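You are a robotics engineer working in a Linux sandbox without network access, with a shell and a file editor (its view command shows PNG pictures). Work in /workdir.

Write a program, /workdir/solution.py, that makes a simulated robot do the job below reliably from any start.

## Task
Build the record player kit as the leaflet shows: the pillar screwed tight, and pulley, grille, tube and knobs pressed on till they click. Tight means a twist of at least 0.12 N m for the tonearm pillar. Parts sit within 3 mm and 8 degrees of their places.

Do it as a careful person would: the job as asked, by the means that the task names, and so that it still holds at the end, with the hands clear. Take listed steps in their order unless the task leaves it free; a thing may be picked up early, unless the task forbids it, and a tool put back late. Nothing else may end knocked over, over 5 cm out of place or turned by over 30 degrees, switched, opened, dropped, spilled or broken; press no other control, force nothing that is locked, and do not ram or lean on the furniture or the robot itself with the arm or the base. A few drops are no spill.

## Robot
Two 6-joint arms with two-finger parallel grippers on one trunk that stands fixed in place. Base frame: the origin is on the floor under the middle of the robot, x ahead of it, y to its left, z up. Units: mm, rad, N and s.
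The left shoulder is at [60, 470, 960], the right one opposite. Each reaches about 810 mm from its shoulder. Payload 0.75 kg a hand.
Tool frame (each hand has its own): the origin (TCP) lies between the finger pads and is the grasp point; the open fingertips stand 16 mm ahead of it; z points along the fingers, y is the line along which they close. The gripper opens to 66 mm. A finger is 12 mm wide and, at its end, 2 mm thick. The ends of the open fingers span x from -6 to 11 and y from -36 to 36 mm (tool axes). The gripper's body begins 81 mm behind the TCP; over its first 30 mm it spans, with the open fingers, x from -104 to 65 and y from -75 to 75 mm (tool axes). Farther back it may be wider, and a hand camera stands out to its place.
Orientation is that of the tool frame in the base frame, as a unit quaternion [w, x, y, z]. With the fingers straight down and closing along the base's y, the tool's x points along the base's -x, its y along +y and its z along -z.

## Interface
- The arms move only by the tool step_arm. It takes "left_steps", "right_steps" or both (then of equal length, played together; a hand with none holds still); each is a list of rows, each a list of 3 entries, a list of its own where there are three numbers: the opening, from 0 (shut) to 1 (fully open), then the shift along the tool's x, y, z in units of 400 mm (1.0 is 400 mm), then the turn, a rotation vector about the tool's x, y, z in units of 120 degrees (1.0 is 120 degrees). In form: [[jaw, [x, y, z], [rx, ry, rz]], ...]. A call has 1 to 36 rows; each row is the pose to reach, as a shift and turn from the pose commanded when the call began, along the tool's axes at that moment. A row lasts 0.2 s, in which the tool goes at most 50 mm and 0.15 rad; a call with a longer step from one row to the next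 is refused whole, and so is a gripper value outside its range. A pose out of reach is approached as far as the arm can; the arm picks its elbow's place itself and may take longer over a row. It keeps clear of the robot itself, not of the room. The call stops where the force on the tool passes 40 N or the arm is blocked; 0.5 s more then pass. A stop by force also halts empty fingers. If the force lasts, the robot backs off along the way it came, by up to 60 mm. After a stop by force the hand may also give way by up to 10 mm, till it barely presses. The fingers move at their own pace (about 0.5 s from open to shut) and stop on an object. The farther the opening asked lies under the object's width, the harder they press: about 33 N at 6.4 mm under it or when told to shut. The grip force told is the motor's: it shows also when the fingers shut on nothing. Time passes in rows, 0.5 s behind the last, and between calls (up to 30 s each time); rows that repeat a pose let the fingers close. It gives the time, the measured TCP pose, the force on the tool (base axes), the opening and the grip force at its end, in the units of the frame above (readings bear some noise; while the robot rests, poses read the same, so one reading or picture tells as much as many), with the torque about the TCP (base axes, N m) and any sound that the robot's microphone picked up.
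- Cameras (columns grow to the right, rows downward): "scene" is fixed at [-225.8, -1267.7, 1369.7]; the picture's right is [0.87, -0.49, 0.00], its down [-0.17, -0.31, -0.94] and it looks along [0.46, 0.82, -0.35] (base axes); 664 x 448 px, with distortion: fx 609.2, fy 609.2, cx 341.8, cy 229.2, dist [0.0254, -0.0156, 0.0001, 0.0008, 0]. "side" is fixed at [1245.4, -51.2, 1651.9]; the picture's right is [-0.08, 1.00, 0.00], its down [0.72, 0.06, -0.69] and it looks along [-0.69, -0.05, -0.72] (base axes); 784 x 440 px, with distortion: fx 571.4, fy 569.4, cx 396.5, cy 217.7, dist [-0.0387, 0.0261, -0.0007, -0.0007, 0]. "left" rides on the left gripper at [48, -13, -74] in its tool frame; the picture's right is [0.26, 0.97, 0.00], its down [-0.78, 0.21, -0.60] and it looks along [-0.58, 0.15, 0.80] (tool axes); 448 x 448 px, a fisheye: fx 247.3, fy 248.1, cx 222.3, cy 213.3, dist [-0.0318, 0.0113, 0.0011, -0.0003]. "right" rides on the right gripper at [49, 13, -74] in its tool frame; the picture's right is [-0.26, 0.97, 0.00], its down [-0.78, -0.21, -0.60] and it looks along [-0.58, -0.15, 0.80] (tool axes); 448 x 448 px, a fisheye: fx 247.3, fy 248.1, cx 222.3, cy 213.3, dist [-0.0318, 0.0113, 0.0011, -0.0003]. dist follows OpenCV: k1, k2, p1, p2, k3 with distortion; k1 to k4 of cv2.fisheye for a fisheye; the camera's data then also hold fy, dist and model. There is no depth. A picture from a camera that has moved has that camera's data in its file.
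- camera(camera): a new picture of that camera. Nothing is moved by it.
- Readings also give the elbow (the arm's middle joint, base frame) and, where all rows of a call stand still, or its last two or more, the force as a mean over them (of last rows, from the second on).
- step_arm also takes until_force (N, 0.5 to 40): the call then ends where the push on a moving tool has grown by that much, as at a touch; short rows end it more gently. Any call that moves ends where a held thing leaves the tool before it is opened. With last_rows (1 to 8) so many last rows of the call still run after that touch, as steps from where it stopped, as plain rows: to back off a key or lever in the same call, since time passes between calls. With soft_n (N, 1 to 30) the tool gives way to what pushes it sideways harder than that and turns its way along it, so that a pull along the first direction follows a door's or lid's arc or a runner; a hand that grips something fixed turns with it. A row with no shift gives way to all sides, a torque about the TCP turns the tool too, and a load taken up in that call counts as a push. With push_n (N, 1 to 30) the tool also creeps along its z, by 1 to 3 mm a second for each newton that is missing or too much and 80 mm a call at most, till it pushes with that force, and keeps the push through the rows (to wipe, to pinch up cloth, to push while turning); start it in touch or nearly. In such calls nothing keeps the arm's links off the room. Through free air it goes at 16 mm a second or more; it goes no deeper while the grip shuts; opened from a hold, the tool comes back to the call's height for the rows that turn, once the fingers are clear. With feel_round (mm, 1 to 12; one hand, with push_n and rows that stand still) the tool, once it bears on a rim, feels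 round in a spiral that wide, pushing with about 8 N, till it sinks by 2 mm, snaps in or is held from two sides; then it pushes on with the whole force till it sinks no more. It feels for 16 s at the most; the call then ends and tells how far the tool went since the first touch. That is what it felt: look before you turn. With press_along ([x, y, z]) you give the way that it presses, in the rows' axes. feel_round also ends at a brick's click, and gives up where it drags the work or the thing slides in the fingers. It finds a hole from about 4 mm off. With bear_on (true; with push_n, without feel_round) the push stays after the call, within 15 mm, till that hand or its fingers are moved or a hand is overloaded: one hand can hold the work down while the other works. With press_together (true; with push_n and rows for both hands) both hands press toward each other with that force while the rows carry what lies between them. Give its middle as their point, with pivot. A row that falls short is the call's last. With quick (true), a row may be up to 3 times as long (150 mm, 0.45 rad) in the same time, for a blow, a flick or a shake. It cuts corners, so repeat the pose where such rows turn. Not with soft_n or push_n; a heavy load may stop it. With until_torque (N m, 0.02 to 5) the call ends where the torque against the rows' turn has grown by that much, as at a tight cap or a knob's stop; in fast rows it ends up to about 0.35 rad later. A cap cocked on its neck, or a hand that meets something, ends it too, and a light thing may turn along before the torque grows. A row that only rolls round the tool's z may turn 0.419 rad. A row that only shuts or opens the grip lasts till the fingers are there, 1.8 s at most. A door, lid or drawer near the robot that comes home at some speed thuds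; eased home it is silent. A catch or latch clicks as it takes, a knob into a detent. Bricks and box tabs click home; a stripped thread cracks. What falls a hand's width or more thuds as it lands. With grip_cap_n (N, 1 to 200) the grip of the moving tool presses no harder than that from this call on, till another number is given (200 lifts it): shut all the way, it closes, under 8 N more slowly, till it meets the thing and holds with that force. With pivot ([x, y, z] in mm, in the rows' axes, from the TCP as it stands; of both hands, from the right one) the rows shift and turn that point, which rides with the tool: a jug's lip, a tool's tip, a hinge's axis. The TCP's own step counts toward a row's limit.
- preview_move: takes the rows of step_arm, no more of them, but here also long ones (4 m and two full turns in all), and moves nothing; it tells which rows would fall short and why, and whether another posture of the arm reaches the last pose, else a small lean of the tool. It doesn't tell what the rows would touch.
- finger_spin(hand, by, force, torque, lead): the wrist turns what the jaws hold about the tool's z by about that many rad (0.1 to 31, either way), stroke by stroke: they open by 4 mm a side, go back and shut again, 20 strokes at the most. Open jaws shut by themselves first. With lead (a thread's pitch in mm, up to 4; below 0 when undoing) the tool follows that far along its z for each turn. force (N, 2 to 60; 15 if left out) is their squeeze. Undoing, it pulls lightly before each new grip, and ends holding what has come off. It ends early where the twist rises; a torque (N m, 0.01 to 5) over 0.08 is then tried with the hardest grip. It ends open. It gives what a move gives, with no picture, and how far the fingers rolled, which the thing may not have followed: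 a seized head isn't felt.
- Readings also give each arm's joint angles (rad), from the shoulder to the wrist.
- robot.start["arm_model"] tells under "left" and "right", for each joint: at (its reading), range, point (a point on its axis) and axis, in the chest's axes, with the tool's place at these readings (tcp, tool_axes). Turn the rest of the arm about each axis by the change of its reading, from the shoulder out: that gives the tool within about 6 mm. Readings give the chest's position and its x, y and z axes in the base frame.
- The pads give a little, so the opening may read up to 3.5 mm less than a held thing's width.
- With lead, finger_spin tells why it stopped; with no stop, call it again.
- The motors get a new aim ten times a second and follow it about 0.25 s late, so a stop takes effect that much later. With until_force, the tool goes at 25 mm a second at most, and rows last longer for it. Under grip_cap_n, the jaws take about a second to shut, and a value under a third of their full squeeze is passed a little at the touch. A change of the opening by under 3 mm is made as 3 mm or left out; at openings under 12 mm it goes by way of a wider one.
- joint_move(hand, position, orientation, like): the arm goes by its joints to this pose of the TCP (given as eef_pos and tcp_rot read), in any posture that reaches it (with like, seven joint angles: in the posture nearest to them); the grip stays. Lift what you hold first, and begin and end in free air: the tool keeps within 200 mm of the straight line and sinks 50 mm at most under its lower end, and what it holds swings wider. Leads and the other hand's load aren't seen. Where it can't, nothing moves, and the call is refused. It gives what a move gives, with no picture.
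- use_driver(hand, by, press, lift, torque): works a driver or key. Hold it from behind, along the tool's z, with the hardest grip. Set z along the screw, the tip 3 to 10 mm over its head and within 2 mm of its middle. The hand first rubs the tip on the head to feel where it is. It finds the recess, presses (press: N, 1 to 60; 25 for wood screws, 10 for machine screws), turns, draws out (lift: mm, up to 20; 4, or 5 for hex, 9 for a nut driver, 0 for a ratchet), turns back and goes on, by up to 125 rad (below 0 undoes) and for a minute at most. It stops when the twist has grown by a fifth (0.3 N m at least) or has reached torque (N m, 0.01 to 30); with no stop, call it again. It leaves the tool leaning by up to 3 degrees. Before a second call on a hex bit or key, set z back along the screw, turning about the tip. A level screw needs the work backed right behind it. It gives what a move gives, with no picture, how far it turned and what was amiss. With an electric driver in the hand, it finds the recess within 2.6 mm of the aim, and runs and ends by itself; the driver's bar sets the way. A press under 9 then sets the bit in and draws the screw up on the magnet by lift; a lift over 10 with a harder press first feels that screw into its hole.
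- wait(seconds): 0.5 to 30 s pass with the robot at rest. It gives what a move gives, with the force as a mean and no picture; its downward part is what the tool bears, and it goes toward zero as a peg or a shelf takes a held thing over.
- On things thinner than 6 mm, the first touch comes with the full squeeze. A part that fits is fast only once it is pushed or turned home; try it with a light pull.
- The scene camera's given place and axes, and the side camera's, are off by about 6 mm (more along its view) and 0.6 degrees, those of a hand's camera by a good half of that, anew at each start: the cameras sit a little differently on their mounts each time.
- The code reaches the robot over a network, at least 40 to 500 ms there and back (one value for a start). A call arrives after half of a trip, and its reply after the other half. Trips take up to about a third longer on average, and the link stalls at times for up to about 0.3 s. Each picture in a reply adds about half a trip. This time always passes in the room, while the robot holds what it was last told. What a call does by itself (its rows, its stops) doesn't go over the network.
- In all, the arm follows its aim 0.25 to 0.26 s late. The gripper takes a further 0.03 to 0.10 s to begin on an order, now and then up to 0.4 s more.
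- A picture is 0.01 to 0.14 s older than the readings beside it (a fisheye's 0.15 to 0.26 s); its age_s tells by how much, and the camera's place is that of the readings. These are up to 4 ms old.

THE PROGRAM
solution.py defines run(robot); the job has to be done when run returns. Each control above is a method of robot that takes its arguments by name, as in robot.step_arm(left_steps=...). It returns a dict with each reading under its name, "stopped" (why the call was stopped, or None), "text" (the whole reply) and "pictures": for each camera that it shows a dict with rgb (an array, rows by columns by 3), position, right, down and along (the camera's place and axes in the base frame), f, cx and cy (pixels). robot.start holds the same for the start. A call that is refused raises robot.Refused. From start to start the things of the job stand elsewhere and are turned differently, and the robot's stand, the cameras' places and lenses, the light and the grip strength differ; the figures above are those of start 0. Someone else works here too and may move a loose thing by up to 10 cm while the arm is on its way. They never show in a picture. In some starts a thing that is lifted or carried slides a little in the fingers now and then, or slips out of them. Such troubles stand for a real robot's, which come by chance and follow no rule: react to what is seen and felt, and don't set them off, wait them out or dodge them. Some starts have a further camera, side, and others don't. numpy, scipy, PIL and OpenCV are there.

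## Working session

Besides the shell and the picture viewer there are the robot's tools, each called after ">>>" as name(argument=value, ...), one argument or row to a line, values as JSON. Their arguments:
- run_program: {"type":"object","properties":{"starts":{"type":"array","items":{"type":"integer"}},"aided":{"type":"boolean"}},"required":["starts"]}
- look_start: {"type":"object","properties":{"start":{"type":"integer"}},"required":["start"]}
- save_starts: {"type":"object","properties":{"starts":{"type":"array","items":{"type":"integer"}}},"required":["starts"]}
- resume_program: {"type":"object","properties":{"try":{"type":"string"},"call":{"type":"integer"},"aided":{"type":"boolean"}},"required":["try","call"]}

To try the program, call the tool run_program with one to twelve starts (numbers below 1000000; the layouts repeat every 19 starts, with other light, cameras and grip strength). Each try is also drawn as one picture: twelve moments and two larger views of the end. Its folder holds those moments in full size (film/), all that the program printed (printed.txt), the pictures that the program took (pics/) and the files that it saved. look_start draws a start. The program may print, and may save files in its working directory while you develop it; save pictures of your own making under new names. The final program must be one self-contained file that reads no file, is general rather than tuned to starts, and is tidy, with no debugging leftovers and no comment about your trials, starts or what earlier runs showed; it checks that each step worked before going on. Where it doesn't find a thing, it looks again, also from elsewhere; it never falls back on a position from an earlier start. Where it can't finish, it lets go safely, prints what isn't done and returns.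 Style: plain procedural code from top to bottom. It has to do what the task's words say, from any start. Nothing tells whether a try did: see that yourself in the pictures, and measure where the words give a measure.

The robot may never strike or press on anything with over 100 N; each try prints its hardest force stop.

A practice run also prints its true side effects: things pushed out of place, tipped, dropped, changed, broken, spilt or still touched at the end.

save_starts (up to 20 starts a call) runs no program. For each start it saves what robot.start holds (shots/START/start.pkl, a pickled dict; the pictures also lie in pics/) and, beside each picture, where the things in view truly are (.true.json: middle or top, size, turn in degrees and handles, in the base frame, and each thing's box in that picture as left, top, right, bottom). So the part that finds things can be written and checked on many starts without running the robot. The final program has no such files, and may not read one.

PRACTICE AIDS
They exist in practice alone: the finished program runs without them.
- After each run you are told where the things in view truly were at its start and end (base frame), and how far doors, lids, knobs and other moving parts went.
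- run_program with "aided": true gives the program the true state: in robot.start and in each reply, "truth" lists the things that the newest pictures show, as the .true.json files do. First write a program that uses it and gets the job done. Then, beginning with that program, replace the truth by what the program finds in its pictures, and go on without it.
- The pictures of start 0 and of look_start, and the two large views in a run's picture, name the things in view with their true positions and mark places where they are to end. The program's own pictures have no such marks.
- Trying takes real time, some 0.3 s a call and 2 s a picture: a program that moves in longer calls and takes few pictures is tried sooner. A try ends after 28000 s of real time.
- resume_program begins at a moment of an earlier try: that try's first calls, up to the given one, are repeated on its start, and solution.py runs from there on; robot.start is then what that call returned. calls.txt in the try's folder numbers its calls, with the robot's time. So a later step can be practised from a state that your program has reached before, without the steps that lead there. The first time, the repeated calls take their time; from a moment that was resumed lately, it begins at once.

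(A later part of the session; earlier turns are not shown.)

```bash
cd /workdir && cat src/60_planning.py src/70_handling.py src/90_run.py
```

```text
# ---------------------------------------------------------------- planning grasps

PINCH_DEPTHS = {7: 0, 11.5: 0.15, 14: 0.7, 15.5: 2}     # tool z at which a part may be pinched, and how poor that is
SPARE = 9.0                                              # by how much the fingers open beyond a part's width
STANDOFF = 45.0                                          # how far the tool stands back before it reaches for a part
REGRASP = 2.5                                            # what it costs to put a part down and take it anew
TOP_HEAVY = ("hub", "rest", "pillar", "tube")            # parts that don't stand upright on the table


def spins_of(name, seated=False):
    """The turns about its own axis that make no difference to a part."""
    count = 24 if KIT[name]["round"] or (seated and name == "platter") else 1 if name == "tonearm" else 2
    return turn("z", np.arange(count) * 2 * np.pi / count)


def levelled(name, pose):
    """The same pose of a round part, spun so that its y is level."""
    return pose @ turn("z", heading(pose[2, :2])) if KIT[name]["round"] else pose


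def holds_of(name):
    """The ways to hold a part: the tool's poses in its frame, the widths, and how poor each way is."""
    pitches, solids, found = turn("y", np.pi - np.radians(np.arange(-180, 180, 7.5))), shape_of(name)["solids"], []
    for (frame, width), (depth, cost) in itertools.product(KIT[name]["grips"], PINCH_DEPTHS.items()):
        holds = frame @ pitches @ shift(-PINCH[0], 0, -depth)
        if name == "platter":
            holds = holds[(holds[:, 2, 2] < -0.75) & (depth > 10)]
        else:
            holds = holds[clearance(solids, holds, hand_points(width + 2), 1) > 0]
        cost += 0.1 * (frame is not KIT[name]["grips"][0][0]) + 1.5 * (width < 10)
        found += [(hold, width, cost) for hold in holds]
    return map(np.array, zip(*found))


def awkwardness(cell, hand, tools, widths, without):
    """How awkward each tool pose is with the fingers round a width; infinite where it is out of reach or blocked.
    The open fingers may rest on the floor."""
    arm, solids = cell[hand], obstacles(cell, without)
    floors, costs = solids["half"][:, 0] == 150, np.full(tools.shape[:-2], np.inf)
    for width in np.unique(widths):
        good = (tools[..., 2, 2] < -0.45) & (widths == width)
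        for back in (0, STANDOFF):
            good[good] = within_limits(joints_for(arm, tools[good] @ shift(0, 0, -back)))
        poses, joints = tools[good], joints_for(arm, tools[good])
        spread, tips = hand_points(min(width + SPARE, JAW_OPEN)), finger_sections(np.array([15.9, 8]), width).reshape(-1, 3)
        spread_height, tip_height, body_height = (
            np.minimum(clearance(solids[floors], poses, points, 12), transform(poses, points)[..., 2].min(1) - TABLE)
            for points in (spread[spread[:, 2] > 0], tips, spread[spread[:, 2] < -35]))
        room = np.minimum.reduce([clearance(solids[~floors], poses, np.vstack([spread, tips]), 6), body_height - 4,
                                  clearance(solids[~floors], poses, spread[spread[:, 2] < -50], 10) - 4])
        costs[good] = (np.where((room > -1) & (tip_height > -0.3), 3 * (1 - room / 6) ** 2, np.inf)
                       + 0.3 * np.maximum(1.5 - spread_height, 0) + np.arccos(-poses[:, 2, 2].clip(-1, 1)) ** 2
                       + 2 * np.maximum(0.6 - joints[:, 2], 0) + np.maximum(0.6 - joints[:, 4], 0) + 0.005 * joints[:, 5] ** 4)
    return costs


def grasp_costs(cell, hand, name, pose, holds, widths):
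    """The tool poses that take a part in each hold, by hold and spin, and their costs."""
    tools = levelled(name, pose) @ spins_of(name) @ holds[:, None]
    return tools, awkwardness(cell, hand, tools, widths[:, None], (name,))


def seat_of(cell, name):
    return cell["poses"][KIT[name]["parent"]] @ KIT[name]["seat"]


def seating_costs(cell, hand, name, holds, widths):
    """The tool poses that seat a part in each hold, by hold and spin, and their costs. The camera should look
    down on the seat, and a loose part may drop the last bit of its way."""
    seat = seat_of(cell, name)
    seats = seat @ spins_of(name, seated=True)
    tools = (np.vstack([seats, flipped(name, seats)]) if KIT[name]["reversible"] else seats) @ holds[:, None]
    early = make_pose(None, seat[:3, 2] * (0.5 if KIT[name]["click"] else 3))
    slant = np.arccos(unit(tools[..., :3, :3] @ cell[hand]["mount"][:3, 3])[..., 2])
    return tools, awkwardness(cell, hand, early @ tools, widths[:, None], (name,)) + 2 * np.maximum(slant - 0.6, 0) ** 2


def staging_poses(cell, hands, name):
    """Poses in which a part may be put down on a free patch of the table, well within the reach of these hands."""
    places = FIELD[::4, ::4].reshape(-1, 3)
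    away = np.max([length((places - cell[hand]["shoulder"][:3, 3])[:, :2]) for hand in hands], 0)
    on_top = np.abs(places[:, 1] - cell["poses"]["leaflet"][1, 3]) < 470
    worth = np.minimum(gaps(obstacles(cell, (name,)), places).min(0), 110) - np.abs(away - 430) / 4 - np.maximum(away - 660, 0)
    tilts = [tilt for tilt in KIT[name]["tilts"] if tilt > 0 or name not in TOP_HEAVY]
    poses = [turn("z", yaw) @ turn("y", tilt) for tilt in tilts
             for yaw in spaced(0, 2 * np.pi, 0.8 if np.sin(tilt) > 0.1 or not KIT[name]["round"] else 7)]
    return set_down(name, np.array(poses), places[on_top][worth[on_top].argmax()], TABLE)


def plan_route(cell, name, holds, widths, poor):
    """For each hand the cost of getting a part from each hold to its seat, and the stops that may lie on the way.
    A stop is a pose on the table with the cost that is left from there."""
    left = {hand: seating_costs(cell, hand, name, holds, widths)[1].min(1) for hand in HANDS}
    poses = np.vstack([staging_poses(cell, hands, name) for hands in (HANDS[:1], HANDS[1:], HANDS)])
    grasps = {hand: np.array([grasp_costs(cell, hand, name, pose, holds, widths)[1].min(1) for pose in poses]) for hand in HANDS}
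    for _ in range(3):
        onward = REGRASP + np.min([grasps[hand] + poor + left[hand] for hand in HANDS], (0, 2))
        left = {hand: np.minimum(left[hand], (grasps[hand] + onward[:, None]).min(0)) for hand in HANDS}
    return left, list(zip(poses, onward))


def plan_pick(cell, name):
    """The best way to take a part from where it lies, or None if there is no way."""
    holds, widths, poor = holds_of(name)
    grasps = {hand: grasp_costs(cell, hand, name, cell["poses"][name], holds, widths) for hand in HANDS}
    left, stops = {hand: seating_costs(cell, hand, name, holds, widths)[1].min(1) for hand in HANDS}, []
    if min((grasps[hand][1].min(1) + poor + left[hand]).min() for hand in HANDS) > REGRASP + 1:
        left, stops = plan_route(cell, name, holds, widths, poor)
    costs = np.array([grasps[hand][1] + (poor + left[hand])[:, None] for hand in HANDS])
    side, hold, spin = np.unravel_index(costs.argmin(), costs.shape)
    if np.isfinite(costs.min()):
        return {"hand": HANDS[side], "tool": grasps[HANDS[side]][0][hold, spin], "hold": holds[hold], "width": widths[hold],
                "stops": stops, "cost": costs.min(), "pick": grasps[HANDS[side]][1][hold, spin], "left": left[HANDS[side]][hold]}
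    return None


def plan_put(cell, hand, stops):
    """The pose in which to leave the held part, and whether that is its seat or only a stop on the way."""
    arm = cell[hand]
    name, holds, widths = arm["held"], inverse(arm["held pose"])[None], np.array([arm["grip"]])
    ways = [seating_costs(cell, hand, name, holds, widths)]
    for pose, onward in stops:
        tools, costs = grasp_costs(cell, hand, name, pose, holds, widths)
        ways.append((tools, costs + onward))
    best = np.argmin([costs.min() for _, costs in ways])
    tools, costs = ways[best]
    return tools[0, costs.argmin()] @ arm["held pose"], best == 0


def plan_way(cell):
    """Places through which to slide the plinth, so that the hands reach the seats of their parts from above."""
    plinth = cell["poses"]["plinth"]
    rim = np.vstack([outline(150, 110, 16, 8)[0] - drop * UP for drop in (5, 20, 36)])
    solids = obstacles(cell, ("plinth", *cell["fitted"]))
    seats = {"plinth": HERE}
    for name, kit in KIT.items():
        seats[name] = seats[kit["parent"]] @ kit["seat"]
    goals = FIELD[15:80:3, 90:210:4].reshape(-1, 3) * [1, 1, 0] - plinth[:3, 3] * [1, 1, 0]
    strain = length(goals) / 10
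    for name in KIT:
        hand = "left" if name in cell["poses"] and cell["poses"][name][1, 3] > plinth[1, 3] else "right"
        away = length((goals + (plinth @ seats[name])[:3, 3] - cell[hand]["shoulder"][:3, 3])[:, :2])
        strain += np.maximum(away - 530, 0) ** 2 * (0.1 if name == "pillar" else 0.01)
    least = min(clearance(solids, plinth[None], rim, 14)[0] - 2, 12)
    for goal, bend in itertools.product(goals[np.argsort(strain)], (0, 0.5, -0.2)):
        corners = np.array([0 * UP, goal * [0.5, bend / 2, 0], goal * [1, bend, 0], goal])
        path = make_pose(None, np.linspace(corners[:-1], corners[1:], 7).reshape(-1, 3)) @ plinth
        if clearance(solids, path[-1:], rim, 14)[0] > 12 and clearance(solids, path, rim, 14).min() > least:
            return make_pose(None, corners[1:]) @ plinth
    return []


def plan_slide(cell):
    """The hand that slides the plinth, its tool's pose in the plinth's frame, and the plinth's poses on the way."""
    stands = np.array([cell["poses"]["plinth"], *plan_way(cell)])
    motor, bush = in_hole("motor")[:3, 3], in_hole("bush")[:3, 3]
    leans, spins, rolls = np.reshape(np.meshgrid(np.arange(-0.8, 0.81, 0.1), [0, np.pi], np.arange(-0.24, 0.25, 0.06)), (3, -1))
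    holds = tool_pose(0.47 * motor + 0.53 * bush - 4 * UP, heading(bush - motor) + np.pi / 2, leans, spins, rolls) @ shift(*-PINCH)
    costs = np.array([awkwardness(cell, hand, stands[:, None] @ holds, np.array([44]), ("plinth",)).mean(0) for hand in HANDS])
    side, hold = np.unravel_index((costs + 10 * rolls ** 2).argmin(), costs.shape)
    return HANDS[side], holds[hold], stands if np.isfinite(costs.min()) else stands[:1]


# ---------------------------------------------------------------- keeping track of the work

def assembly(cell):
    """The shape of the plinth with the parts that are in place."""
    return join(SHAPES["plinth"], *[moved(shape_of(name), pose) for name, pose in cell["fitted"].items()])


def set_plinth(cell, pose):
    plinth = on_table(*pose[:2, 3], heading(pose[:3, 0]))
    cell["poses"].update({name: plinth @ place for name, place in cell["fitted"].items()}, plinth=plinth)


def held_solids(arm):
    return placed(shape_of(arm["held"])["solids"], arm["tool"] @ arm["held pose"]) if arm["held"] else NO_SOLIDS


def track_plinth(cell, view):
    """The pose in which a view shows the plinth, which may have been moved, or None if it doesn't show it."""
    shape, blockers = assembly(cell), held_solids(cell[view["hand"]])
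    for guess in plinth_guesses(cell, view):
        pose = refine([view], shape, guess, stiffness([0.004, 0.004, 0.05], [10, 10, 2]), blockers, (14, 8, 5, 3, 2, 1.5))[0]
        if agreement([view], shape, pose, blockers) > 0.3:
            set_plinth(cell, pose)
            return pose
    return None


# ---------------------------------------------------------------- sliding the plinth

PLINTH_DRAG = 11.0


def slide_plinth(cell):
    """Draw the empty plinth into easy reach by the web between two of its holes."""
    poses = cell["poses"]
    hand, hold, stands = plan_slide(cell)
    arm = cell[hand]
    arm["jaw"] = 53
    travel(cell, hand, joints_for(arm, offset(poses["plinth"] @ hold, 60 * UP)))
    seen = track_plinth(cell, look(cell, hand))
    reach_in(cell, hand, seen @ hold)
    hold = inverse(poses["plinth"]) @ arm["tool"]
    for start, end in zip(stands, stands[1:]):
        way = end[:3, 3] - start[:3, 3]
        set_push(cell, hand, PLINTH_DRAG * unit(way) + 2 * UP)
        for stand in np.linspace(start, end, int(length(way) / 35) + 2)[1:]:
            glide(cell, hand, stand @ hold, 15)
    set_push(cell, hand, 0 * UP)
    set_plinth(cell, arm["tool"] @ inverse(hold))
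    set_jaw(cell, hand, 53)
    back_off(cell, hand, 70)
    track_plinth(cell, look(cell, hand))


# ---------------------------------------------------------------- handling parts

def set_jaw(cell, hand, opening):
    cell[hand]["jaw"] = opening
    hold_still(cell, hand, 2)


def set_push(cell, hand, push):
    """Let the tool push with this force from where it is."""
    arm = cell[hand]
    arm["push"], arm["way"] = push, np.zeros(6)
    return play(cell, hand, np.linspace(arm["aim"], arm["joints"] + sag(arm, arm["joints"]), 3)[1:])


def reach_in(cell, hand, tool):
    """Bring the tool to a pose along its fingers, and shut them."""
    glide(cell, hand, tool @ shift(0, 0, -24), afresh=True)
    steer(cell, hand, tool, PINCH, tool[:3, 2], 5)
    set_jaw(cell, hand, 0)


def back_off(cell, hand, distance):
    arm = cell[hand]
    glide(cell, hand, arm["tool"] @ shift(0, 0, -distance), 15)
    if arm["astray"]:
        jump(cell, hand, arm["joints"])


def pick_up(cell, name, plan):
    """Look closely at a part and take it as planned. Tells whether it is in the hand."""
    hand, shape, expected = plan["hand"], shape_of(name), cell["poses"][name]
    arm = cell[hand]
    arm["jaw"] = JAW_OPEN
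    travel(cell, hand, joints_for(arm, plan["tool"] @ shift(0, 0, -STANDOFF)))
    view = look(cell, hand)
    others = near(obstacles(cell, (name, "left tray", "right tray")), middle(name, expected), 120)
    seen = refine([view], shape, expected, gliding(name, expected, 0.02, 2), others, (12, 8, 5, 3, 2, 1.5))[0]
    del cell["poses"][name]
    if agreement([view], shape, seen, others) < LIKELY:
        return False
    arm["jaw"] = plan["width"] + SPARE
    reach_in(cell, hand, seen @ inverse(expected) @ plan["tool"])
    arm["held"], arm["held pose"], arm["grip"] = name, inverse(plan["hold"]), plan["width"]
    glide(cell, hand, offset(arm["tool"], 40 * UP), 12, afresh=True)
    return holding(arm)


def holding(arm):
    """Whether the fingers still stand as far apart as the part in them is wide."""
    return -4.5 < arm["width"] - arm["grip"] < 3


def let_go(cell, hand):
    arm = cell[hand]
    set_jaw(cell, hand, arm["width"] + SPARE + 1)
    arm["held"] = None
    back_off(cell, hand, STANDOFF)


def sight_held(cell, view):
    """Correct where the held part lies in the hand. Gives how well the view bears that out."""
    arm = cell[view["hand"]]
    shape, pose = shape_of(arm["held"]), arm["held pose"]
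    pinch = shift(*-PINCH) @ pose
    lever = np.kron(np.eye(2), pinch[:3, :3])
    lever[3:, :3] = np.cross(pinch[:3, 3], pinch[:3, :3].T).T
    trust = lever.T @ stiffness([0.02, 0.1, 0.02], [2, 0.4, 2]) @ lever
    seen = refine([view], shape, view["tool"] @ pose, trust, reaches=(12, 8, 5, 3, 2, 1.5))[0]
    arm["held pose"] = inverse(view["tool"]) @ seen
    return agreement([view], shape, seen)


def put_down(cell, hand, pose):
    """Lay the held part on the table."""
    arm = cell[hand]
    name = arm["held"]
    travel(cell, hand, joints_for(arm, offset(pose @ inverse(arm["held pose"]), 40 * UP)))
    sight_held(cell, look(cell, hand))
    tool = offset(pose @ inverse(arm["held pose"]), -1.5 * UP)
    glide(cell, hand, tool, 10)
    settle(cell, hand, tool, PINCH, -UP, 5, 1)
    let_go(cell, hand)
    cell["poses"][name] = pose


def peek_pose(cell, hand, tool, spot):
    """The tool pose nearest to a given one from which the camera sees a spot past the fingers and the held part."""
    arm = cell[hand]
    view = dict(arm["open view"], joints=arm["joints"], width=arm["width"])
    place_view(arm, view)
    ring = spot + 14 * level(np.arange(8) * np.pi / 4)
    tools = offset(tool, (np.arange(0, 260, 10)[:, None, None] * level(np.arange(16) * np.pi / 8)).reshape(-1, 3))
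    tools = tools[within_limits(joints_for(arm, tools)) & (clearance(obstacles(cell), tools, carried_points(arm), 12) > 10)]
    for peek in tools:
        points = transform(arm["tool"] @ inverse(peek), ring)
        if sample(view["free"], project(view, points)).all() and not hidden(held_solids(arm), view["pose"][:3, 3], points).any():
            return peek
    return tool


def put_in(cell, hand, pose):
    arm = cell[hand]
    name = arm["held"]
    kit, place, axis = KIT[name], inverse(cell["poses"]["plinth"]) @ pose, -seat_of(cell, name)[:3, 2]
    hover = offset(pose @ inverse(arm["held pose"]), -(kit["depth"] + 35) * axis)
    travel(cell, hand, joints_for(arm, peek_pose(cell, hand, hover, pose[:3, 3])))
    view = look(cell, hand)
    sight_held(cell, view)
    plinth = track_plinth(cell, view)
    for gap in (30, 11):
        glide(cell, hand, offset(plinth @ place @ inverse(arm["held pose"]), -(kit["depth"] + gap) * axis), 14, afresh=True)
    view = look(cell, hand)
    sight_held(cell, view)
    p2 = refine([view], assembly(cell), plinth, stiffness(0.002, 0.4), held_solids(arm), (3, 2, 1.5))[0]
    print("seat moved", (p2 @ place - plinth @ place)[:3, 3])
    tool, point = p2 @ place @ inverse(arm["held pose"]), arm["held pose"][:3, 3]
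    togo = lambda: transform(arm["tool"], point) - transform(tool, point)
    short = steer(cell, hand, offset(tool, (2 - kit["depth"]) * axis), point, axis, 1.8)
    print("entry", togo() + kit["depth"] * axis)
    if short < 1:
        steer(cell, hand, offset(tool, axis), point, axis, 3.5)
    if -togo() @ axis > max(kit["depth"] - 7, 4):
        print("blocked", togo() + kit["depth"] * axis, cell["reply"][hand + "_ft_force"])
        hold_still(cell, hand, 2, push_n=10, feel_round=4, press_along=(axis @ arm["read"][:3, :3]).tolist())
        arm["aim"], arm["astray"] = arm["joints"], True
        print("felt", togo(), cell["reply"][hand + "_ft_force"], cell["reply"]["clock"])
        hold_still(cell, hand, 2)
        print("after", togo(), cell["reply"][hand + "_ft_force"])
        jump(cell, hand, arm["joints"])
        print("jumped", togo(), cell["reply"][hand + "_ft_force"])
    print("left to go", togo())
    for force in (10, 20, 30):
        if not kit["click"] and -togo() @ axis < 1:
            break
        set_push(cell, hand, force * axis)
        print("pressed", force, togo(), cell["reply"][hand + "_ft_force"])
        if cell["reply"].get("heard"):
            break
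    set_push(cell, hand, 0 * UP)
    let_go(cell, hand)
    cell["fitted"][name] = inverse(cell["poses"]["plinth"]) @ seat_of(cell, name) if kit["round"] else place
    set_plinth(cell, cell["poses"]["plinth"])
    arm["jaw"] = JAW_OPEN
    look(cell, hand)
    return True


def install(cell, name):
    last = cell["poses"].get(name, cell["poses"]["plinth"])[:3, 3]
    for _ in range(5):
        if name not in cell["poses"]:
            look_again(cell, [name], last[None], 130)
            continue
        last = cell["poses"][name][:3, 3]
        plan = plan_pick(cell, name)
        hand = plan["hand"]
        if not pick_up(cell, name, plan):
            if cell[hand]["held"]:
                let_go(cell, hand)
            continue
        pose, final = plan_put(cell, hand, plan["stops"])
        if not final:
            put_down(cell, hand, pose)
        elif put_in(cell, hand, pose):
            return True
    return False


# ---------------------------------------------------------------- the job

def new_cell(robot):
    """All that the program knows, with both arms sent to their parking places."""
    cell = {"robot": robot, "poses": {"robot": HERE}, "fitted": {}, "views": [], "sightings": [], "dice": np.random.default_rng(0),
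            **{hand: new_arm(robot, hand) for hand in HANDS}}
    note_readings(cell, robot.start)
    for hand in HANDS:
        jump(cell, hand, park_joints(cell[hand]))
    return cell
```

```bash
cd /workdir; cat dev/tail_a.py; cat dev/hooks.py; cat dev/sv.py; cat dev/dv.py; cat dev/t12.py
```

```text
def run(robot):
    import sys;sys.path.insert(0,'/workdir/dev');import hooks
    G=globals();hooks.wrap(robot,G);cell=hooks.resume(robot,G);hooks.spies(G)
    if not cell.get('slid') and not cell['fitted']:
        slide_plinth(cell);cell['slid']=True;hooks.checkpoint(cell,'slid')
    for name in [n for n in KIT if n not in cell['fitted']][:int(open('/workdir/dev/count.txt').read())]:
        ok=install(cell,name);hooks.checkpoint(cell,name+' %s %s'%(ok,hooks.true_miss(G,name)))
        if not ok: break
import pickle,numpy as np,time,os,glob,json
np.set_printoptions(precision=1,suppress=True,linewidth=220)
def pv(v):
    m=float(v['rgb'].max());return dict(v,rgb=(v['rgb']*(255/m)+.5).astype(np.uint8),scale=m/255)
def pack(cell,views=True):
    c={k:v for k,v in cell.items() if k not in('robot',)};c['reply']={'clock':cell['reply'].get('clock')}
    c['views']=[v.get('file') or pv(v) for v in cell['views']] if views else []
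    for h in('left','right'):
        c[h]=dict(c[h])
        if 'open view' in c[h]: c[h]['open view']={k:v for k,v in c[h]['open view'].items() if k!='rgb'}
    return c
def unpack_view(v):
    if isinstance(v,str): v=dict(pickle.load(open(v,'rb'))['view'],file=v)
    v['rgb']=v['rgb'].astype(np.float32)*np.float32(v['scale']);return v
def load(f):
    c=pickle.load(open(f,'rb'));c['views']=[unpack_view(v) for v in c['views']];return c
IDX='/workdir/dev/index.txt'
def key(c): return [*c['left']['read'][:3,3],*c['right']['read'][:3,3]]
S={'n':0,'truth':{},'t0':time.time()}
def checkpoint(cell,label):
    f=os.path.abspath('ck%d.pkl'%S['arm_n']);pickle.dump(pack(cell),open(f,'wb'))
    open(IDX,'a').write(json.dumps([f,S['arm_n'],key(cell)])+'\n');print('== %s: call %d, clock %.0f, cpu %.0f, real %.0f'%(label,S['arm_n'],cell['reply']['clock'],time.process_time(),time.time()-S['t0']))
def resume(robot,G):
    st=robot.start
    if st['clock']<1: return None
    k=np.r_[st['left_eef_pos'],st['right_eef_pos']];I=[json.loads(l) for l in open(IDX)];I=[i for i in I if os.path.exists(i[0])][::-1]
    f,n,kk=min(I,key=lambda i:round(np.abs(k-i[2]).sum(),1));print('resume',f,n,np.abs(k-kk).max().round(1));S['n']=S['arm_n']=n
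    cell=load(f);cell['robot']=robot;cell.setdefault('fitted',{})
    if '/dev/cell' in f: cell['poses']=pickle.load(open(f.replace('/cell','/found'),'rb'))
    for h in('left','right'): cell[h].setdefault('push',np.zeros(3))
    for v in cell['views']: G['place_view'](cell[v['hand']],v)
    G['note_readings'](cell,st);return cell
def wrap(robot,G):
    for m in('step_arm','joint_move','camera','finger_spin','wait','preview_move','use_driver'):
        def mk(m,f):
            def g(**k):
                S['n']+=1;r=f(**k)
                if m not in('camera','preview_move'): S['arm_n']=S['n']
                if m=='camera': S['truth']={t['name']:t for t in r.get('truth',[])}
                extra={a:b for a,b in r.items() if a not in('text','clock','pictures','truth') and not a.startswith(('left','right','chest','stops so')) and b}
                if extra: print('  #%d %s'%(S['n'],m),extra)
                if m=='finger_spin' or 'push_n' in k: print('  #%d'%S['n'],' | '.join(l for l in r['text'].split('\n') if not l.startswith(('left','right','chest','clock','stops so'))))
                return r
            return g
        setattr(robot,m,mk(m,getattr(robot,m)))
    look=G['look']
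    def look2(cell,hand):
        v=look(cell,hand);f=os.path.abspath('v%d.pkl'%S['n']);c=pack(cell,False);c.pop('sightings');c.pop('truth',0)
        pickle.dump({'view':pv(v),'cell':c,'truth':S['truth']},open(f,'wb'));v['file']=f;return v
    G['look']=look2
def spy(G,name,fmt):
    f=G[name]
    def g(*a,**k):
        r=f(*a,**k);s=fmt(r,*a,**k)
        if s: print('  #%d %s %s'%(S['n'],name,s))
        return r
    G[name]=g
TN={'speaker':'small speaker','tonearm':'tonearm','motor':'small motor','tube':'amplifier tube'}
def truth_of(T,n):
    r=[t for t in T if (t['name']==TN[n] if n in TN else n.split()[0] in t['name'])];return r[-1] if r and 'knob' not in n else None
def true_miss(G,n):
    T=list(S['truth'].values());t,p=truth_of(T,n),truth_of(T,'plinth')
    if t and p: return 'TRUE %s tilt %s'%(G['transform'](G['inverse'](G['on_table'](*p['centre'][:2],np.radians(p['yaw']))),np.array(t['centre'])),t.get('tilt'))
def spies(G):
    tw=lambda p:G['to_twist'](p)*[57.3,57.3,57.3,1,1,1];tr=G['transform'];inv=G['inverse']
    spy(G,'reach_in',lambda r,c,h,g:'miss %s width %s'%(tr(inv(g)@c[h]['tool'],G['PINCH'])-G['PINCH'],c[h]['width']))
    spy(G,'plan_pick',lambda r,c,n:'%s %s w%d pitch %.0f cost %.1f+%.1f'%(n,r['hand'],r['width'],np.degrees(np.arccos(-r['hold'][2,2].clip(-1,1))),r['pick'],r['left']) if r else n+' NONE')
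    spy(G,'pick_up',lambda r,c,n,p:'' if r else 'FAILED')
    spy(G,'look_again',lambda r,c,ns,*a:str([(n,n in c['poses']) for n in ns]))
    f=G['sight_held']
    def sh(c,v):
        a=c[v['hand']];p=a['held pose'];r=f(c,v);print('  #%d held %.2f moved %s width %s'%(S['n'],r,tw(G['shift'](*-G['PINCH'])@a['held pose']@inv(p)@G['shift'](*G['PINCH'])),a['width']));return r
    G['sight_held']=sh
    pl=G['play']
    def play(c,h,aims,**k):
        a=c[h];a0,j0=a['aim'],a['joints'];r=pl(c,h,aims,**k)
        open('trace.txt','a').write('#%d %s n%d daim %s dq %s lead %s F %s w %s\n'%(S['n'],h[0],len(aims),(a['aim']-a0)*1e3,(a['joints']-j0)*1e3,(a['aim']-a['joints']-G['sag'](a,a['joints']))*1e3,c['reply'][h+'_ft_force'],a['width']))
        return r
    G['play']=play
# sv.py run call[r] ... : show logged views with overlays (r: raw); -z zoom on the pinch
from dv import *
import hooks
def get(run,n):
    "the last logged view at or before call n"
    F=glob.glob(f'/workdir/runs/{run}*/v*.pkl' if '_' not in run else f'/workdir/runs/{run.replace("_","_start")}/v*.pkl');N=lambda f:int(f.split('/v')[-1][:-4])
    d=pickle.load(open(max([f for f in F if N(f)<=int(n)],key=N),'rb'));return hooks.unpack_view(d['view']),d['cell'],d['truth']
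if __name__=='__main__':
    ims=[];A=[a for a in sys.argv[1:] if a[0]!='-'];run=A[0];z='-z' in sys.argv
    for a in A[1:]:
        if '_' in a: run=a;continue
        v,c,T=get(run,a.rstrip('r'));arm=c[v['hand']]
        items=[(shape_of(n),p) for n,p in c['poses'].items() if n not in('robot','leaflet') and length(p[:3,3]-v['pose'][:3,3])<350]
        if arm['held']: items.append((shape_of(arm['held']),v['tool']@arm['held pose']))
        im=draw(v,[] if a.endswith('r') else items,2.2 if z else 1,False);im=im[150:550,290:690].copy() if z else im[:385].copy()
        cv2.putText(im,a,(3,14),0,.5,(0,255,255),1);ims.append(im)
    grid(ims,min(4,len(ims)),'/workdir/v/a.png')
import sys,pickle,time,glob
sys.path.insert(0,'/workdir/dev')
from sol import *
import sol
from cam import grid
np.set_printoptions(precision=2,suppress=True,linewidth=200)
def bgr(v): return np.clip(v['rgb'][...,::-1]*300,0,255).astype(np.uint8)
def draw(v,items,scale=1.5,mask=True):
    im=bgr(v)
    if mask: im[cv2.morphologyEx(v['free'],cv2.MORPH_GRADIENT,np.ones((2,2)))>0]=(255,0,255)
    im=cv2.resize(im,None,fx=scale,fy=scale,interpolation=cv2.INTER_CUBIC)
    for shape,pose in items:
        e,c,px,_=in_sight(v,shape,'edges',pose,NO_SOLIDS)
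        for p,k in zip((px+.5)*scale-.5,c): cv2.circle(im,(int(p[0]*8),int(p[1]*8)),6,(0,0,255) if k else (0,200,0),-1,cv2.LINE_AA,3)
    return im
def crop(v,shape,pose,n=240,text='',half=None,dots=True):
    H=transform(pose,shape['hull']);P=(H.max(0)+H.min(0))/2;half=half or length(H-P).max()+6
    eye=v['pose'][:3,3];z=unit(P-eye);x=unit(np.cross(v['pose'][:3,1],z));y=np.cross(z,x)
    b,a=(np.mgrid[0:n,0:n]-(n-1)/2)*2*half/n
    m=project(v,P+a[...,None]*x+b[...,None]*y);im=cv2.remap(bgr(v),m,None,cv2.INTER_CUBIC)
    if dots:
        e,c,px,_=in_sight(v,shape,'edges',pose,NO_SOLIDS);q=transform(pose,e['point'])-eye
        uv=np.c_[q@x,q@y]/(q@z)[:,None]*length(P-eye)*n/2/half+(n-1)/2
        for p,k in zip(uv,c): cv2.circle(im,(int(p[0]*8),int(p[1]*8)),7,(255,0,255) if k else (0,200,0),-1,cv2.LINE_AA,3)
    cv2.putText(im,text,(2,11),0,.4,(0,0,0),3);cv2.putText(im,text,(2,11),0,.4,(255,255,255),1)
    return im
# held part relative to plinth: estimate vs truth
from sv import *
def chk(run,n):
    v,c,T=get(run,n);arm=c[v['hand']];name=arm['held']
    if not name: return
    sight_held(c,v);p=track_plinth(c,v);t,tp=hooks.truth_of(T.values(),name),hooks.truth_of(T.values(),'plinth')
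    if p is None or not t or not tp: return print(n,name,'-')
    rel=inverse(p)@v['tool']@arm['held pose'];e=middle(name,rel);tr=transform(inverse(on_table(*tp['centre'][:2],heading(p[:3,0]))),np.array(t['centre']))
    print(n,name,'est-true',e-tr,'tilt %.1f/%s'%(np.degrees(np.arccos(rel[2,2])),t['tilt']),'plinth z %.1f'%transform(p,e*[1,1,0])[2],'held z err %.1f'%(transform(p,e)[2]-t['centre'][2]))
for run in sys.argv[1:]:
    for n in sorted(int(f.split('/v')[-1][:-4]) for f in glob.glob(f'/workdir/runs/{run}*/v*.pkl')): chk(run,n)
```

View /workdir/start0/pics/000_side.png

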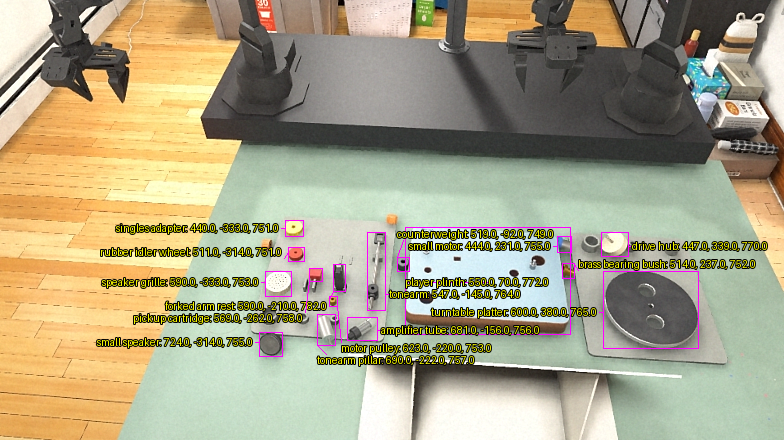

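```bash
cd /workdir && ls runs | tail -20; ls runs/019_start0 | head -50; cat runs/019_start0/printed.txt; ls v | head -50
```

```text
009_start13
009_start14
009_start15
009_start16
009_start17
009_start18
010_start0
011_start0
012_start0
013_start0
014_start0
014_start1
014_start2
015_start0
015_start2
016_start2
017_start0
017_start2
018_start0
019_start0
calls.txt
ck224.pkl
ck264.pkl
ck304.pkl
ck346.pkl
film
film.png
pics
printed.txt
solution.py
trace.txt
v189.pkl
v201.pkl
v205.pkl
v225.pkl
v229.pkl
v240.pkl
v244.pkl
v265.pkl
v268.pkl
v280.pkl
v284.pkl
v305.pkl
v309.pkl
v320.pkl
v324.pkl
v347.pkl
v350.pkl
v362.pkl
resume /workdir/runs/012_start0/ck186.pkl 186 0.3
  #186 plan_pick bush left w28 pitch 45 cost 0.3+0.6
  #197 reach_in miss [-0.3 -0.9  1. ] width 26.7
  #201 held 0.45 moved [-0.1  0.9 -0.1 -0.   0.2  0.7] width 26.6
  #205 held 0.48 moved [ 0.1 -1.7  0.1 -0.   0.   0.1] width 26.6
seat moved [ 0.2 -0.   0.3]
entry [-0.6  0.5 -1.5]
blocked [-0.1 -0.4 -3.7] [-1.0, 0.9, 8.9]
  #215 step_arm {'stopped': 'stopped in row 2 (left hand): it sank and bears again, or is held from two sides; the commanded pose is now the measured one', 'the left tool went since the first touch': [-0.3, 0.8, -6.8], 'stopped in row 2 (left hand)': 'it sank and bears again, or is held from two sides; the commanded pose is now the measured one'}
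  #215 the left tool went since the first touch: [-0.3, 0.8, -6.8] | stopped in row 2 (left hand): it sank and bears again, or is held from two sides; the commanded pose is now the measured one
felt [-0.5  0.4  7.4] [-2.9, 3.2, -1.1] 297.4
after [-0.5  0.4  7.4] [-3.3, 3.3, -1.1]
jumped [-0.5  0.4  7.4] [0.1, -1.0, -2.0]
left to go [-0.5  0.4  7.4]
pressed 10 [-0.4  0.4  7.3] [-1.4, 3.6, 11.1]
pressed 20 [ 1.  -0.5  4.7] [-0.6, 4.4, 19.6]
pressed 30 [ 2.8 -0.9  1.6] [-3.6, 9.0, 33.9]
== bush True TRUE [-55.   1.   4.] tilt 8: call 224, clock 307, cpu 1, real 62
  #225 plan_pick pulley right w14 pitch 45 cost 0.9+0.9
  #236 reach_in miss [0.1 1.9 0.5] width 12.8
  #240 held 0.26 moved [-0.  -3.1 -0.  -0.  -0.   0.4] width 12.8
  #244 held 0.30 moved [ 0.   1.2  0.  -0.4 -0.   0.8] width 12.8
seat moved [-0.1 -0.3  0.1]
entry [-0.3 -0.2 -1.4]
left to go [-0.4  1.  -0.6]
pressed 10 [-0.3  1.3 -0.8] [-2.4, -4.3, 4.9]
pressed 20 [-0.3  1.2 -1. ] [2.1, 2.5, 7.0]
pressed 30 [ 0.3 -0.2 -0.6] [4.3, 12.3, 8.9]
== pulley True TRUE [-104.4  -35.8   18. ] tilt 0: call 264, clock 355, cpu 2, real 119
  #265 plan_pick idler right w30 pitch 22 cost 0.2+0.2
  #276 reach_in miss [-0.3  0.7  1.7] width 28.8
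  #280 held 0.70 moved [-0.  -0.7  0.   0.8  0.1 -1.7] width 28.8
  #284 held 0.55 moved [-0.  -1.5 -0.   0.   0.  -0.1] width 28.8
seat moved [ 0.2 -0.   0.1]
entry [ 0.8  0.5 -1.8]
left to go [-0.   0.3 -0. ]
== idler True TRUE [-92.7 -17.6  18. ] tilt 0: call 304, clock 403, cpu 3, real 173
  #305 plan_pick hub left w50 pitch 22 cost 0.2+0.2
  #316 reach_in miss [-0.2  0.3  1. ] width 48.4
  #320 held 0.47 moved [ 0.1  1.  -0.   1.   0.1 -1.3] width 48.4
  #324 held 0.48 moved [-0.2  0.2 -0.1  0.   0.1 -0.1] width 48.4
seat moved [ 0.1 -0.3  0.3]
entry [ 0.7 -0.1 -2.3]
left to go [-1.  -0.1  7.4]
pressed 10 [-0.9 -0.2  7. ] [-1.4, 0.9, 10.5]
pressed 20 [-0.2 -1.   4.6] [-1.9, 4.3, 16.5]
pressed 30 [ 0.4 -1.   1.1] [-2.9, 4.1, 28.0]
== hub True TRUE [-54.    0.1  20. ] tilt 0: call 346, clock 453, cpu 4, real 236
  #347 plan_pick platter left w43 pitch 0 cost 0.6+0.0
  #358 reach_in miss [-0.1  0.   2. ] width 43.9
  #362 held 0.57 moved [-0.3 -0.2 -0.5  0.3  0.2 -2.4] width 43.9
Traceback (most recent call last):
  File "solution.py", line 1612, in run
    ok=install(cell,name);hooks.checkpoint(cell,name+' %s %s'%(ok,hooks.true_miss(G,name)))
  File "solution.py", line 1589, in install
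    elif put_in(cell, hand, pose):
         ~~~~~~^^^^^^^^^^^^^^^^^^
  File "solution.py", line 1536, in put_in
    glide(cell, hand, offset(plinth @ place @ inverse(arm["held pose"]), -(kit["depth"] + gap) * axis), 14, afresh=True)
                             ~~~~~~~^~~~~~~
ValueError: matmul: Input operand 0 does not have enough dimensions (has 0, gufunc core with signature (n?,k),(k,m?)->(n?,m?) requires 1)
a.png
b.png
c.png
d0.png
d12.png
d2.png
d20.png
d24.png
d6.png
p1.png
p2.png
p3.png
sstart0.png
sstart1.png
sstart2.png
sstart7.png
sstart8.png
```

```bash
cd /workdir/dev && export OMP_NUM_THREADS=1 && python3 sv.py 019_0 189r 201r 205r 225r 240r 244r 265r 280r 284r 324r 347r 362r
```

```text
(no output)
```

View /workdir/v/a.png

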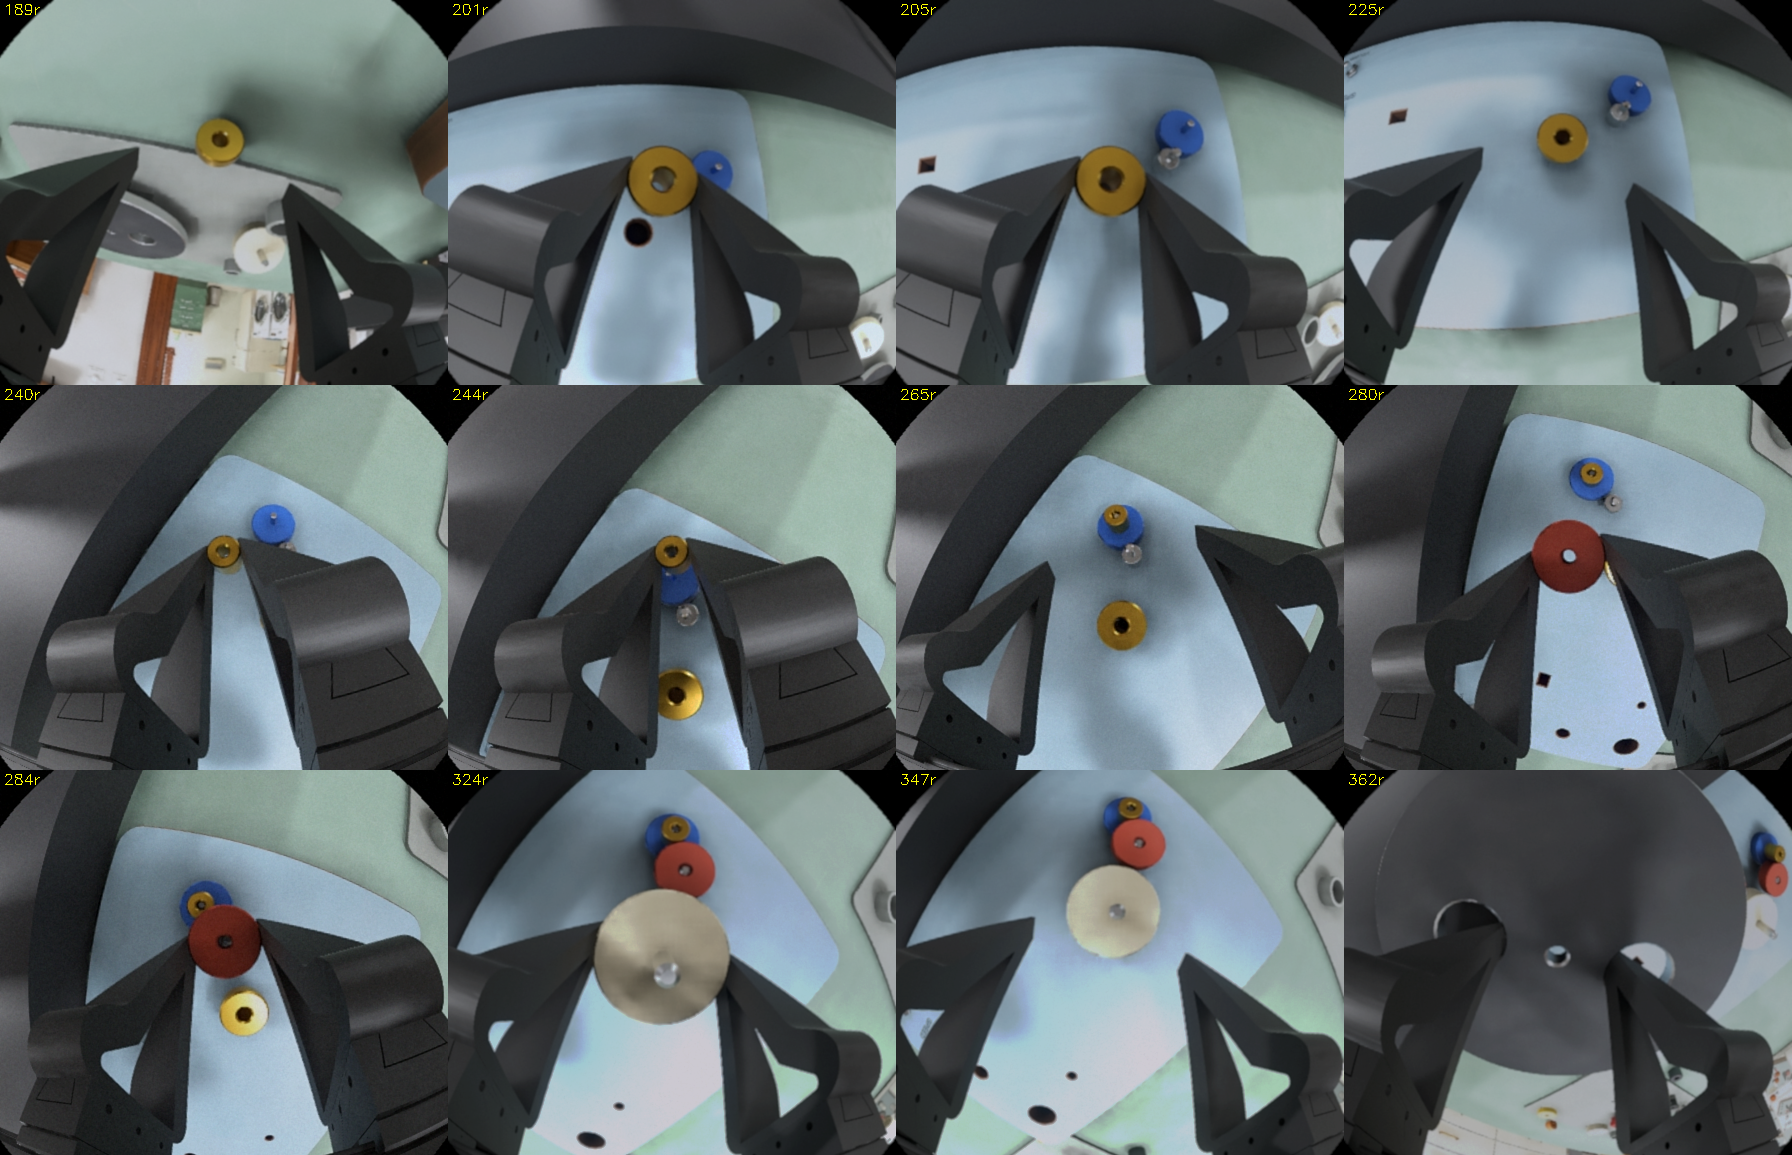

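```bash
cd /workdir/dev && export OMP_NUM_THREADS=1 && python3 sv.py 019_0 205r 205 244r 244 -z; sed -n 1,200p ../runs/019_start0/trace.txt | sed -n 14,36p
```

```text
#202 l n4 daim [  22.    70.9 -150.6   12.6   54.5  -18.3] dq [   9.3   75.4 -142.2    8.5   59.5  -14.5] lead [ 6.4 14.  -1.7  2.9 -6.  -4.2] F [-6.5, 6.2, 0.3] w 26.6
#203 l n4 daim [ -0.1  31.8  22.1   4.3 -39.1  24.4] dq [  0.6  31.1   9.5   5.6 -39.3  18.9] lead [ 5.7 14.8 10.8  1.5 -5.9  1.3] F [0.8, -1.4, 1.4] w 26.6
#204 l n1 daim [0. 0. 0. 0. 0. 0.] dq [0. 0. 0. 0. 0. 0.] lead [ 5.7 14.8 10.8  1.5 -5.9  1.3] F [0.2, -2.2, 1.8] w 26.6
#206 l n1 daim [-0.   3.1  0.1  1.6 -3.2  1.3] dq [-0.1  6.5 -2.1  1.6 -1.1  3.2] lead [ 5.8 11.5 13.   1.5 -8.1 -0.7] F [-0.2, -0.5, 1.5] w 26.6
#207 l n1 daim [-0.   3.2  0.   1.1 -3.8  1.3] dq [ 0.4  3.6  0.1 -0.1 -3.5 -0.1] lead [ 5.4 11.1 12.9  2.7 -8.4  0.8] F [-0.6, 0.1, 0.8] w 26.6
#208 l n1 daim [-0.   3.2 -0.   0.9 -3.6  1.3] dq [ 0.9  3.4  0.7 -1.2 -4.8  0.9] lead [ 4.5 10.9 12.2  4.8 -7.2  1.2] F [-0.1, -0.7, 0.7] w 26.6
#209 l n1 daim [-0.   3.2 -0.1  0.7 -3.   1.2] dq [-0.4  2.2 -0.1  1.5 -1.   0.2] lead [ 4.9 12.  12.2  4.  -9.2  2.2] F [-1.0, 0.8, 1.5] w 26.6
#210 l n1 daim [-0.   3.3 -0.1  0.5 -3.6  1.2] dq [ 0.1  5.3  2.2 -0.1 -2.   2.6] lead [  4.8  10.    9.8   4.6 -10.8   0.8] F [-3.0, 2.8, 0.1] w 26.6
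#211 l n1 daim [-0.   3.3 -0.3  0.9 -6.3  1.2] dq [-0.4  6.8 -5.   1.  -1.7 -2.2] lead [  5.3   6.5  14.5   4.5 -15.4   4.3] F [-3.1, 3.4, 1.1] w 26.6
#212 l n1 daim [-0.   6.5 -0.7  1.1 -7.7  2.3] dq [  0.2  -1.    5.3  -0.6 -14.4  -0.1] lead [ 5.  14.   8.5  6.2 -8.6  6.7] F [-0.7, -0.1, 2.5] w 26.6
#213 l n1 daim [-0.   6.6 -0.6  1.5 -4.7  2.3] dq [ 0.3 -0.7  1.3 -0.6 -1.2  2.9] lead [  4.7  21.3   6.6   8.2 -12.1   6.1] F [-1.6, 0.7, 5.6] w 26.6
#214 l n1 daim [-0.   6.6 -0.6  1.5 -4.7  2.3] dq [-0.4  0.4 -0.6  1.2  0.7  3.6] lead [  5.1  27.4   6.6   8.5 -17.5   4.8] F [-1.0, 0.9, 8.9] w 26.6
#215 l n2 daim [-3.  11.6  3.9 -7.6  4.7 -1.7] dq [ 2.  13.7  0.5 -2.3 -7.6  3.3] lead [ 0.  25.3 10.   3.2 -5.2 -0.1] F [-2.9, 3.2, -1.1] w 26.6
#216 l n2 daim [0. 0. 0. 0. 0. 0.] dq [0. 0. 0. 0. 0. 0.] lead [ 0.  25.3 10.   3.2 -5.2 -0.1] F [-3.3, 3.3, -1.1] w 26.6
#218 l n2 daim [  0.   16.4   6.5   9.1 -34.9   0. ] dq [ 0.1  0.5 -0.6  0.1  0.2  0.1] lead [-0.1 -0.5  0.6 -0.1 -0.2 -0.1] F [-1.4, 3.6, 11.1] w 26.6
#219 l n2 daim [  0.1  16.9   5.8   9.2 -34.7   0.1] dq [  0.3  -4.    9.4   3.5 -21.3   0.7] lead [-0.3  3.9 -9.6 -3.4 20.1 -0.7] F [-0.6, 4.4, 19.6] w 26.6
#220 l n2 daim [  0.3  12.5  16.2  12.5 -54.4   0.7] dq [ -0.6  -2.8   7.7   8.1 -20.4  -3.6] lead [ 0.6  2.6 -7.9 -7.7 18.8  3.6] F [-3.6, 9.0, 33.9] w 26.7
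#221 l n2 daim [ -0.6 -52.  -12.  -19.   82.4  -3.7] dq [-0.1 -4.1  6.9  0.2 -5.3 -2.9] lead [ 0.1  4.1 -6.9 -0.2  5.4  2.9] F [0.9, -2.3, -0.2] w 26.6
#222 l n2 daim [0. 0. 0. 0. 0. 0.] dq [-0.1 -0.8  0.7 -0.9 -0.8  2.3] lead [ 0.1  4.9 -7.6  0.7  6.1  0.6] F [4.0, -4.1, -1.3] w 36.6
#223 l n5 daim [  32.    80.8 -266.9   -7.1  187.5  -52.7] dq [  27.2   61.  -252.3   -0.7  182.7  -44.9] lead [  5.   25.7 -21.5  -5.6  11.2  -7.2] F [-7.7, 7.5, 1.1] w 36.6
#224 l n1 daim [0. 0. 0. 0. 0. 0.] dq [-0.5  4.2 -6.8 -0.4  4.8 -2.2] lead [  5.4  21.5 -14.7  -5.2   6.3  -5. ] F [-7.5, 8.1, -0.1] w 65.5
#226 l n14 daim [  971.7 -1282.5  1264.6   389.7  -626.5   572.9] dq [  970.5 -1268.2  1240.6   380.4  -611.    561.4] lead [ 6.6 -8.5 10.9  1.2 -3.8  6.6] F [4.2, 0.7, 1.4] w 65.5
#227 r n16 daim [ 308.  1175.7 -902.3  910.  -298.9 1380.4] dq [ 301.9 1181.4 -910.7  896.6 -294.3 1379.6] lead [-1.1  2.9 17.6  6.3 -3.8 -8.8] F [-9.1, -0.1, 1.4] w 66.0
```

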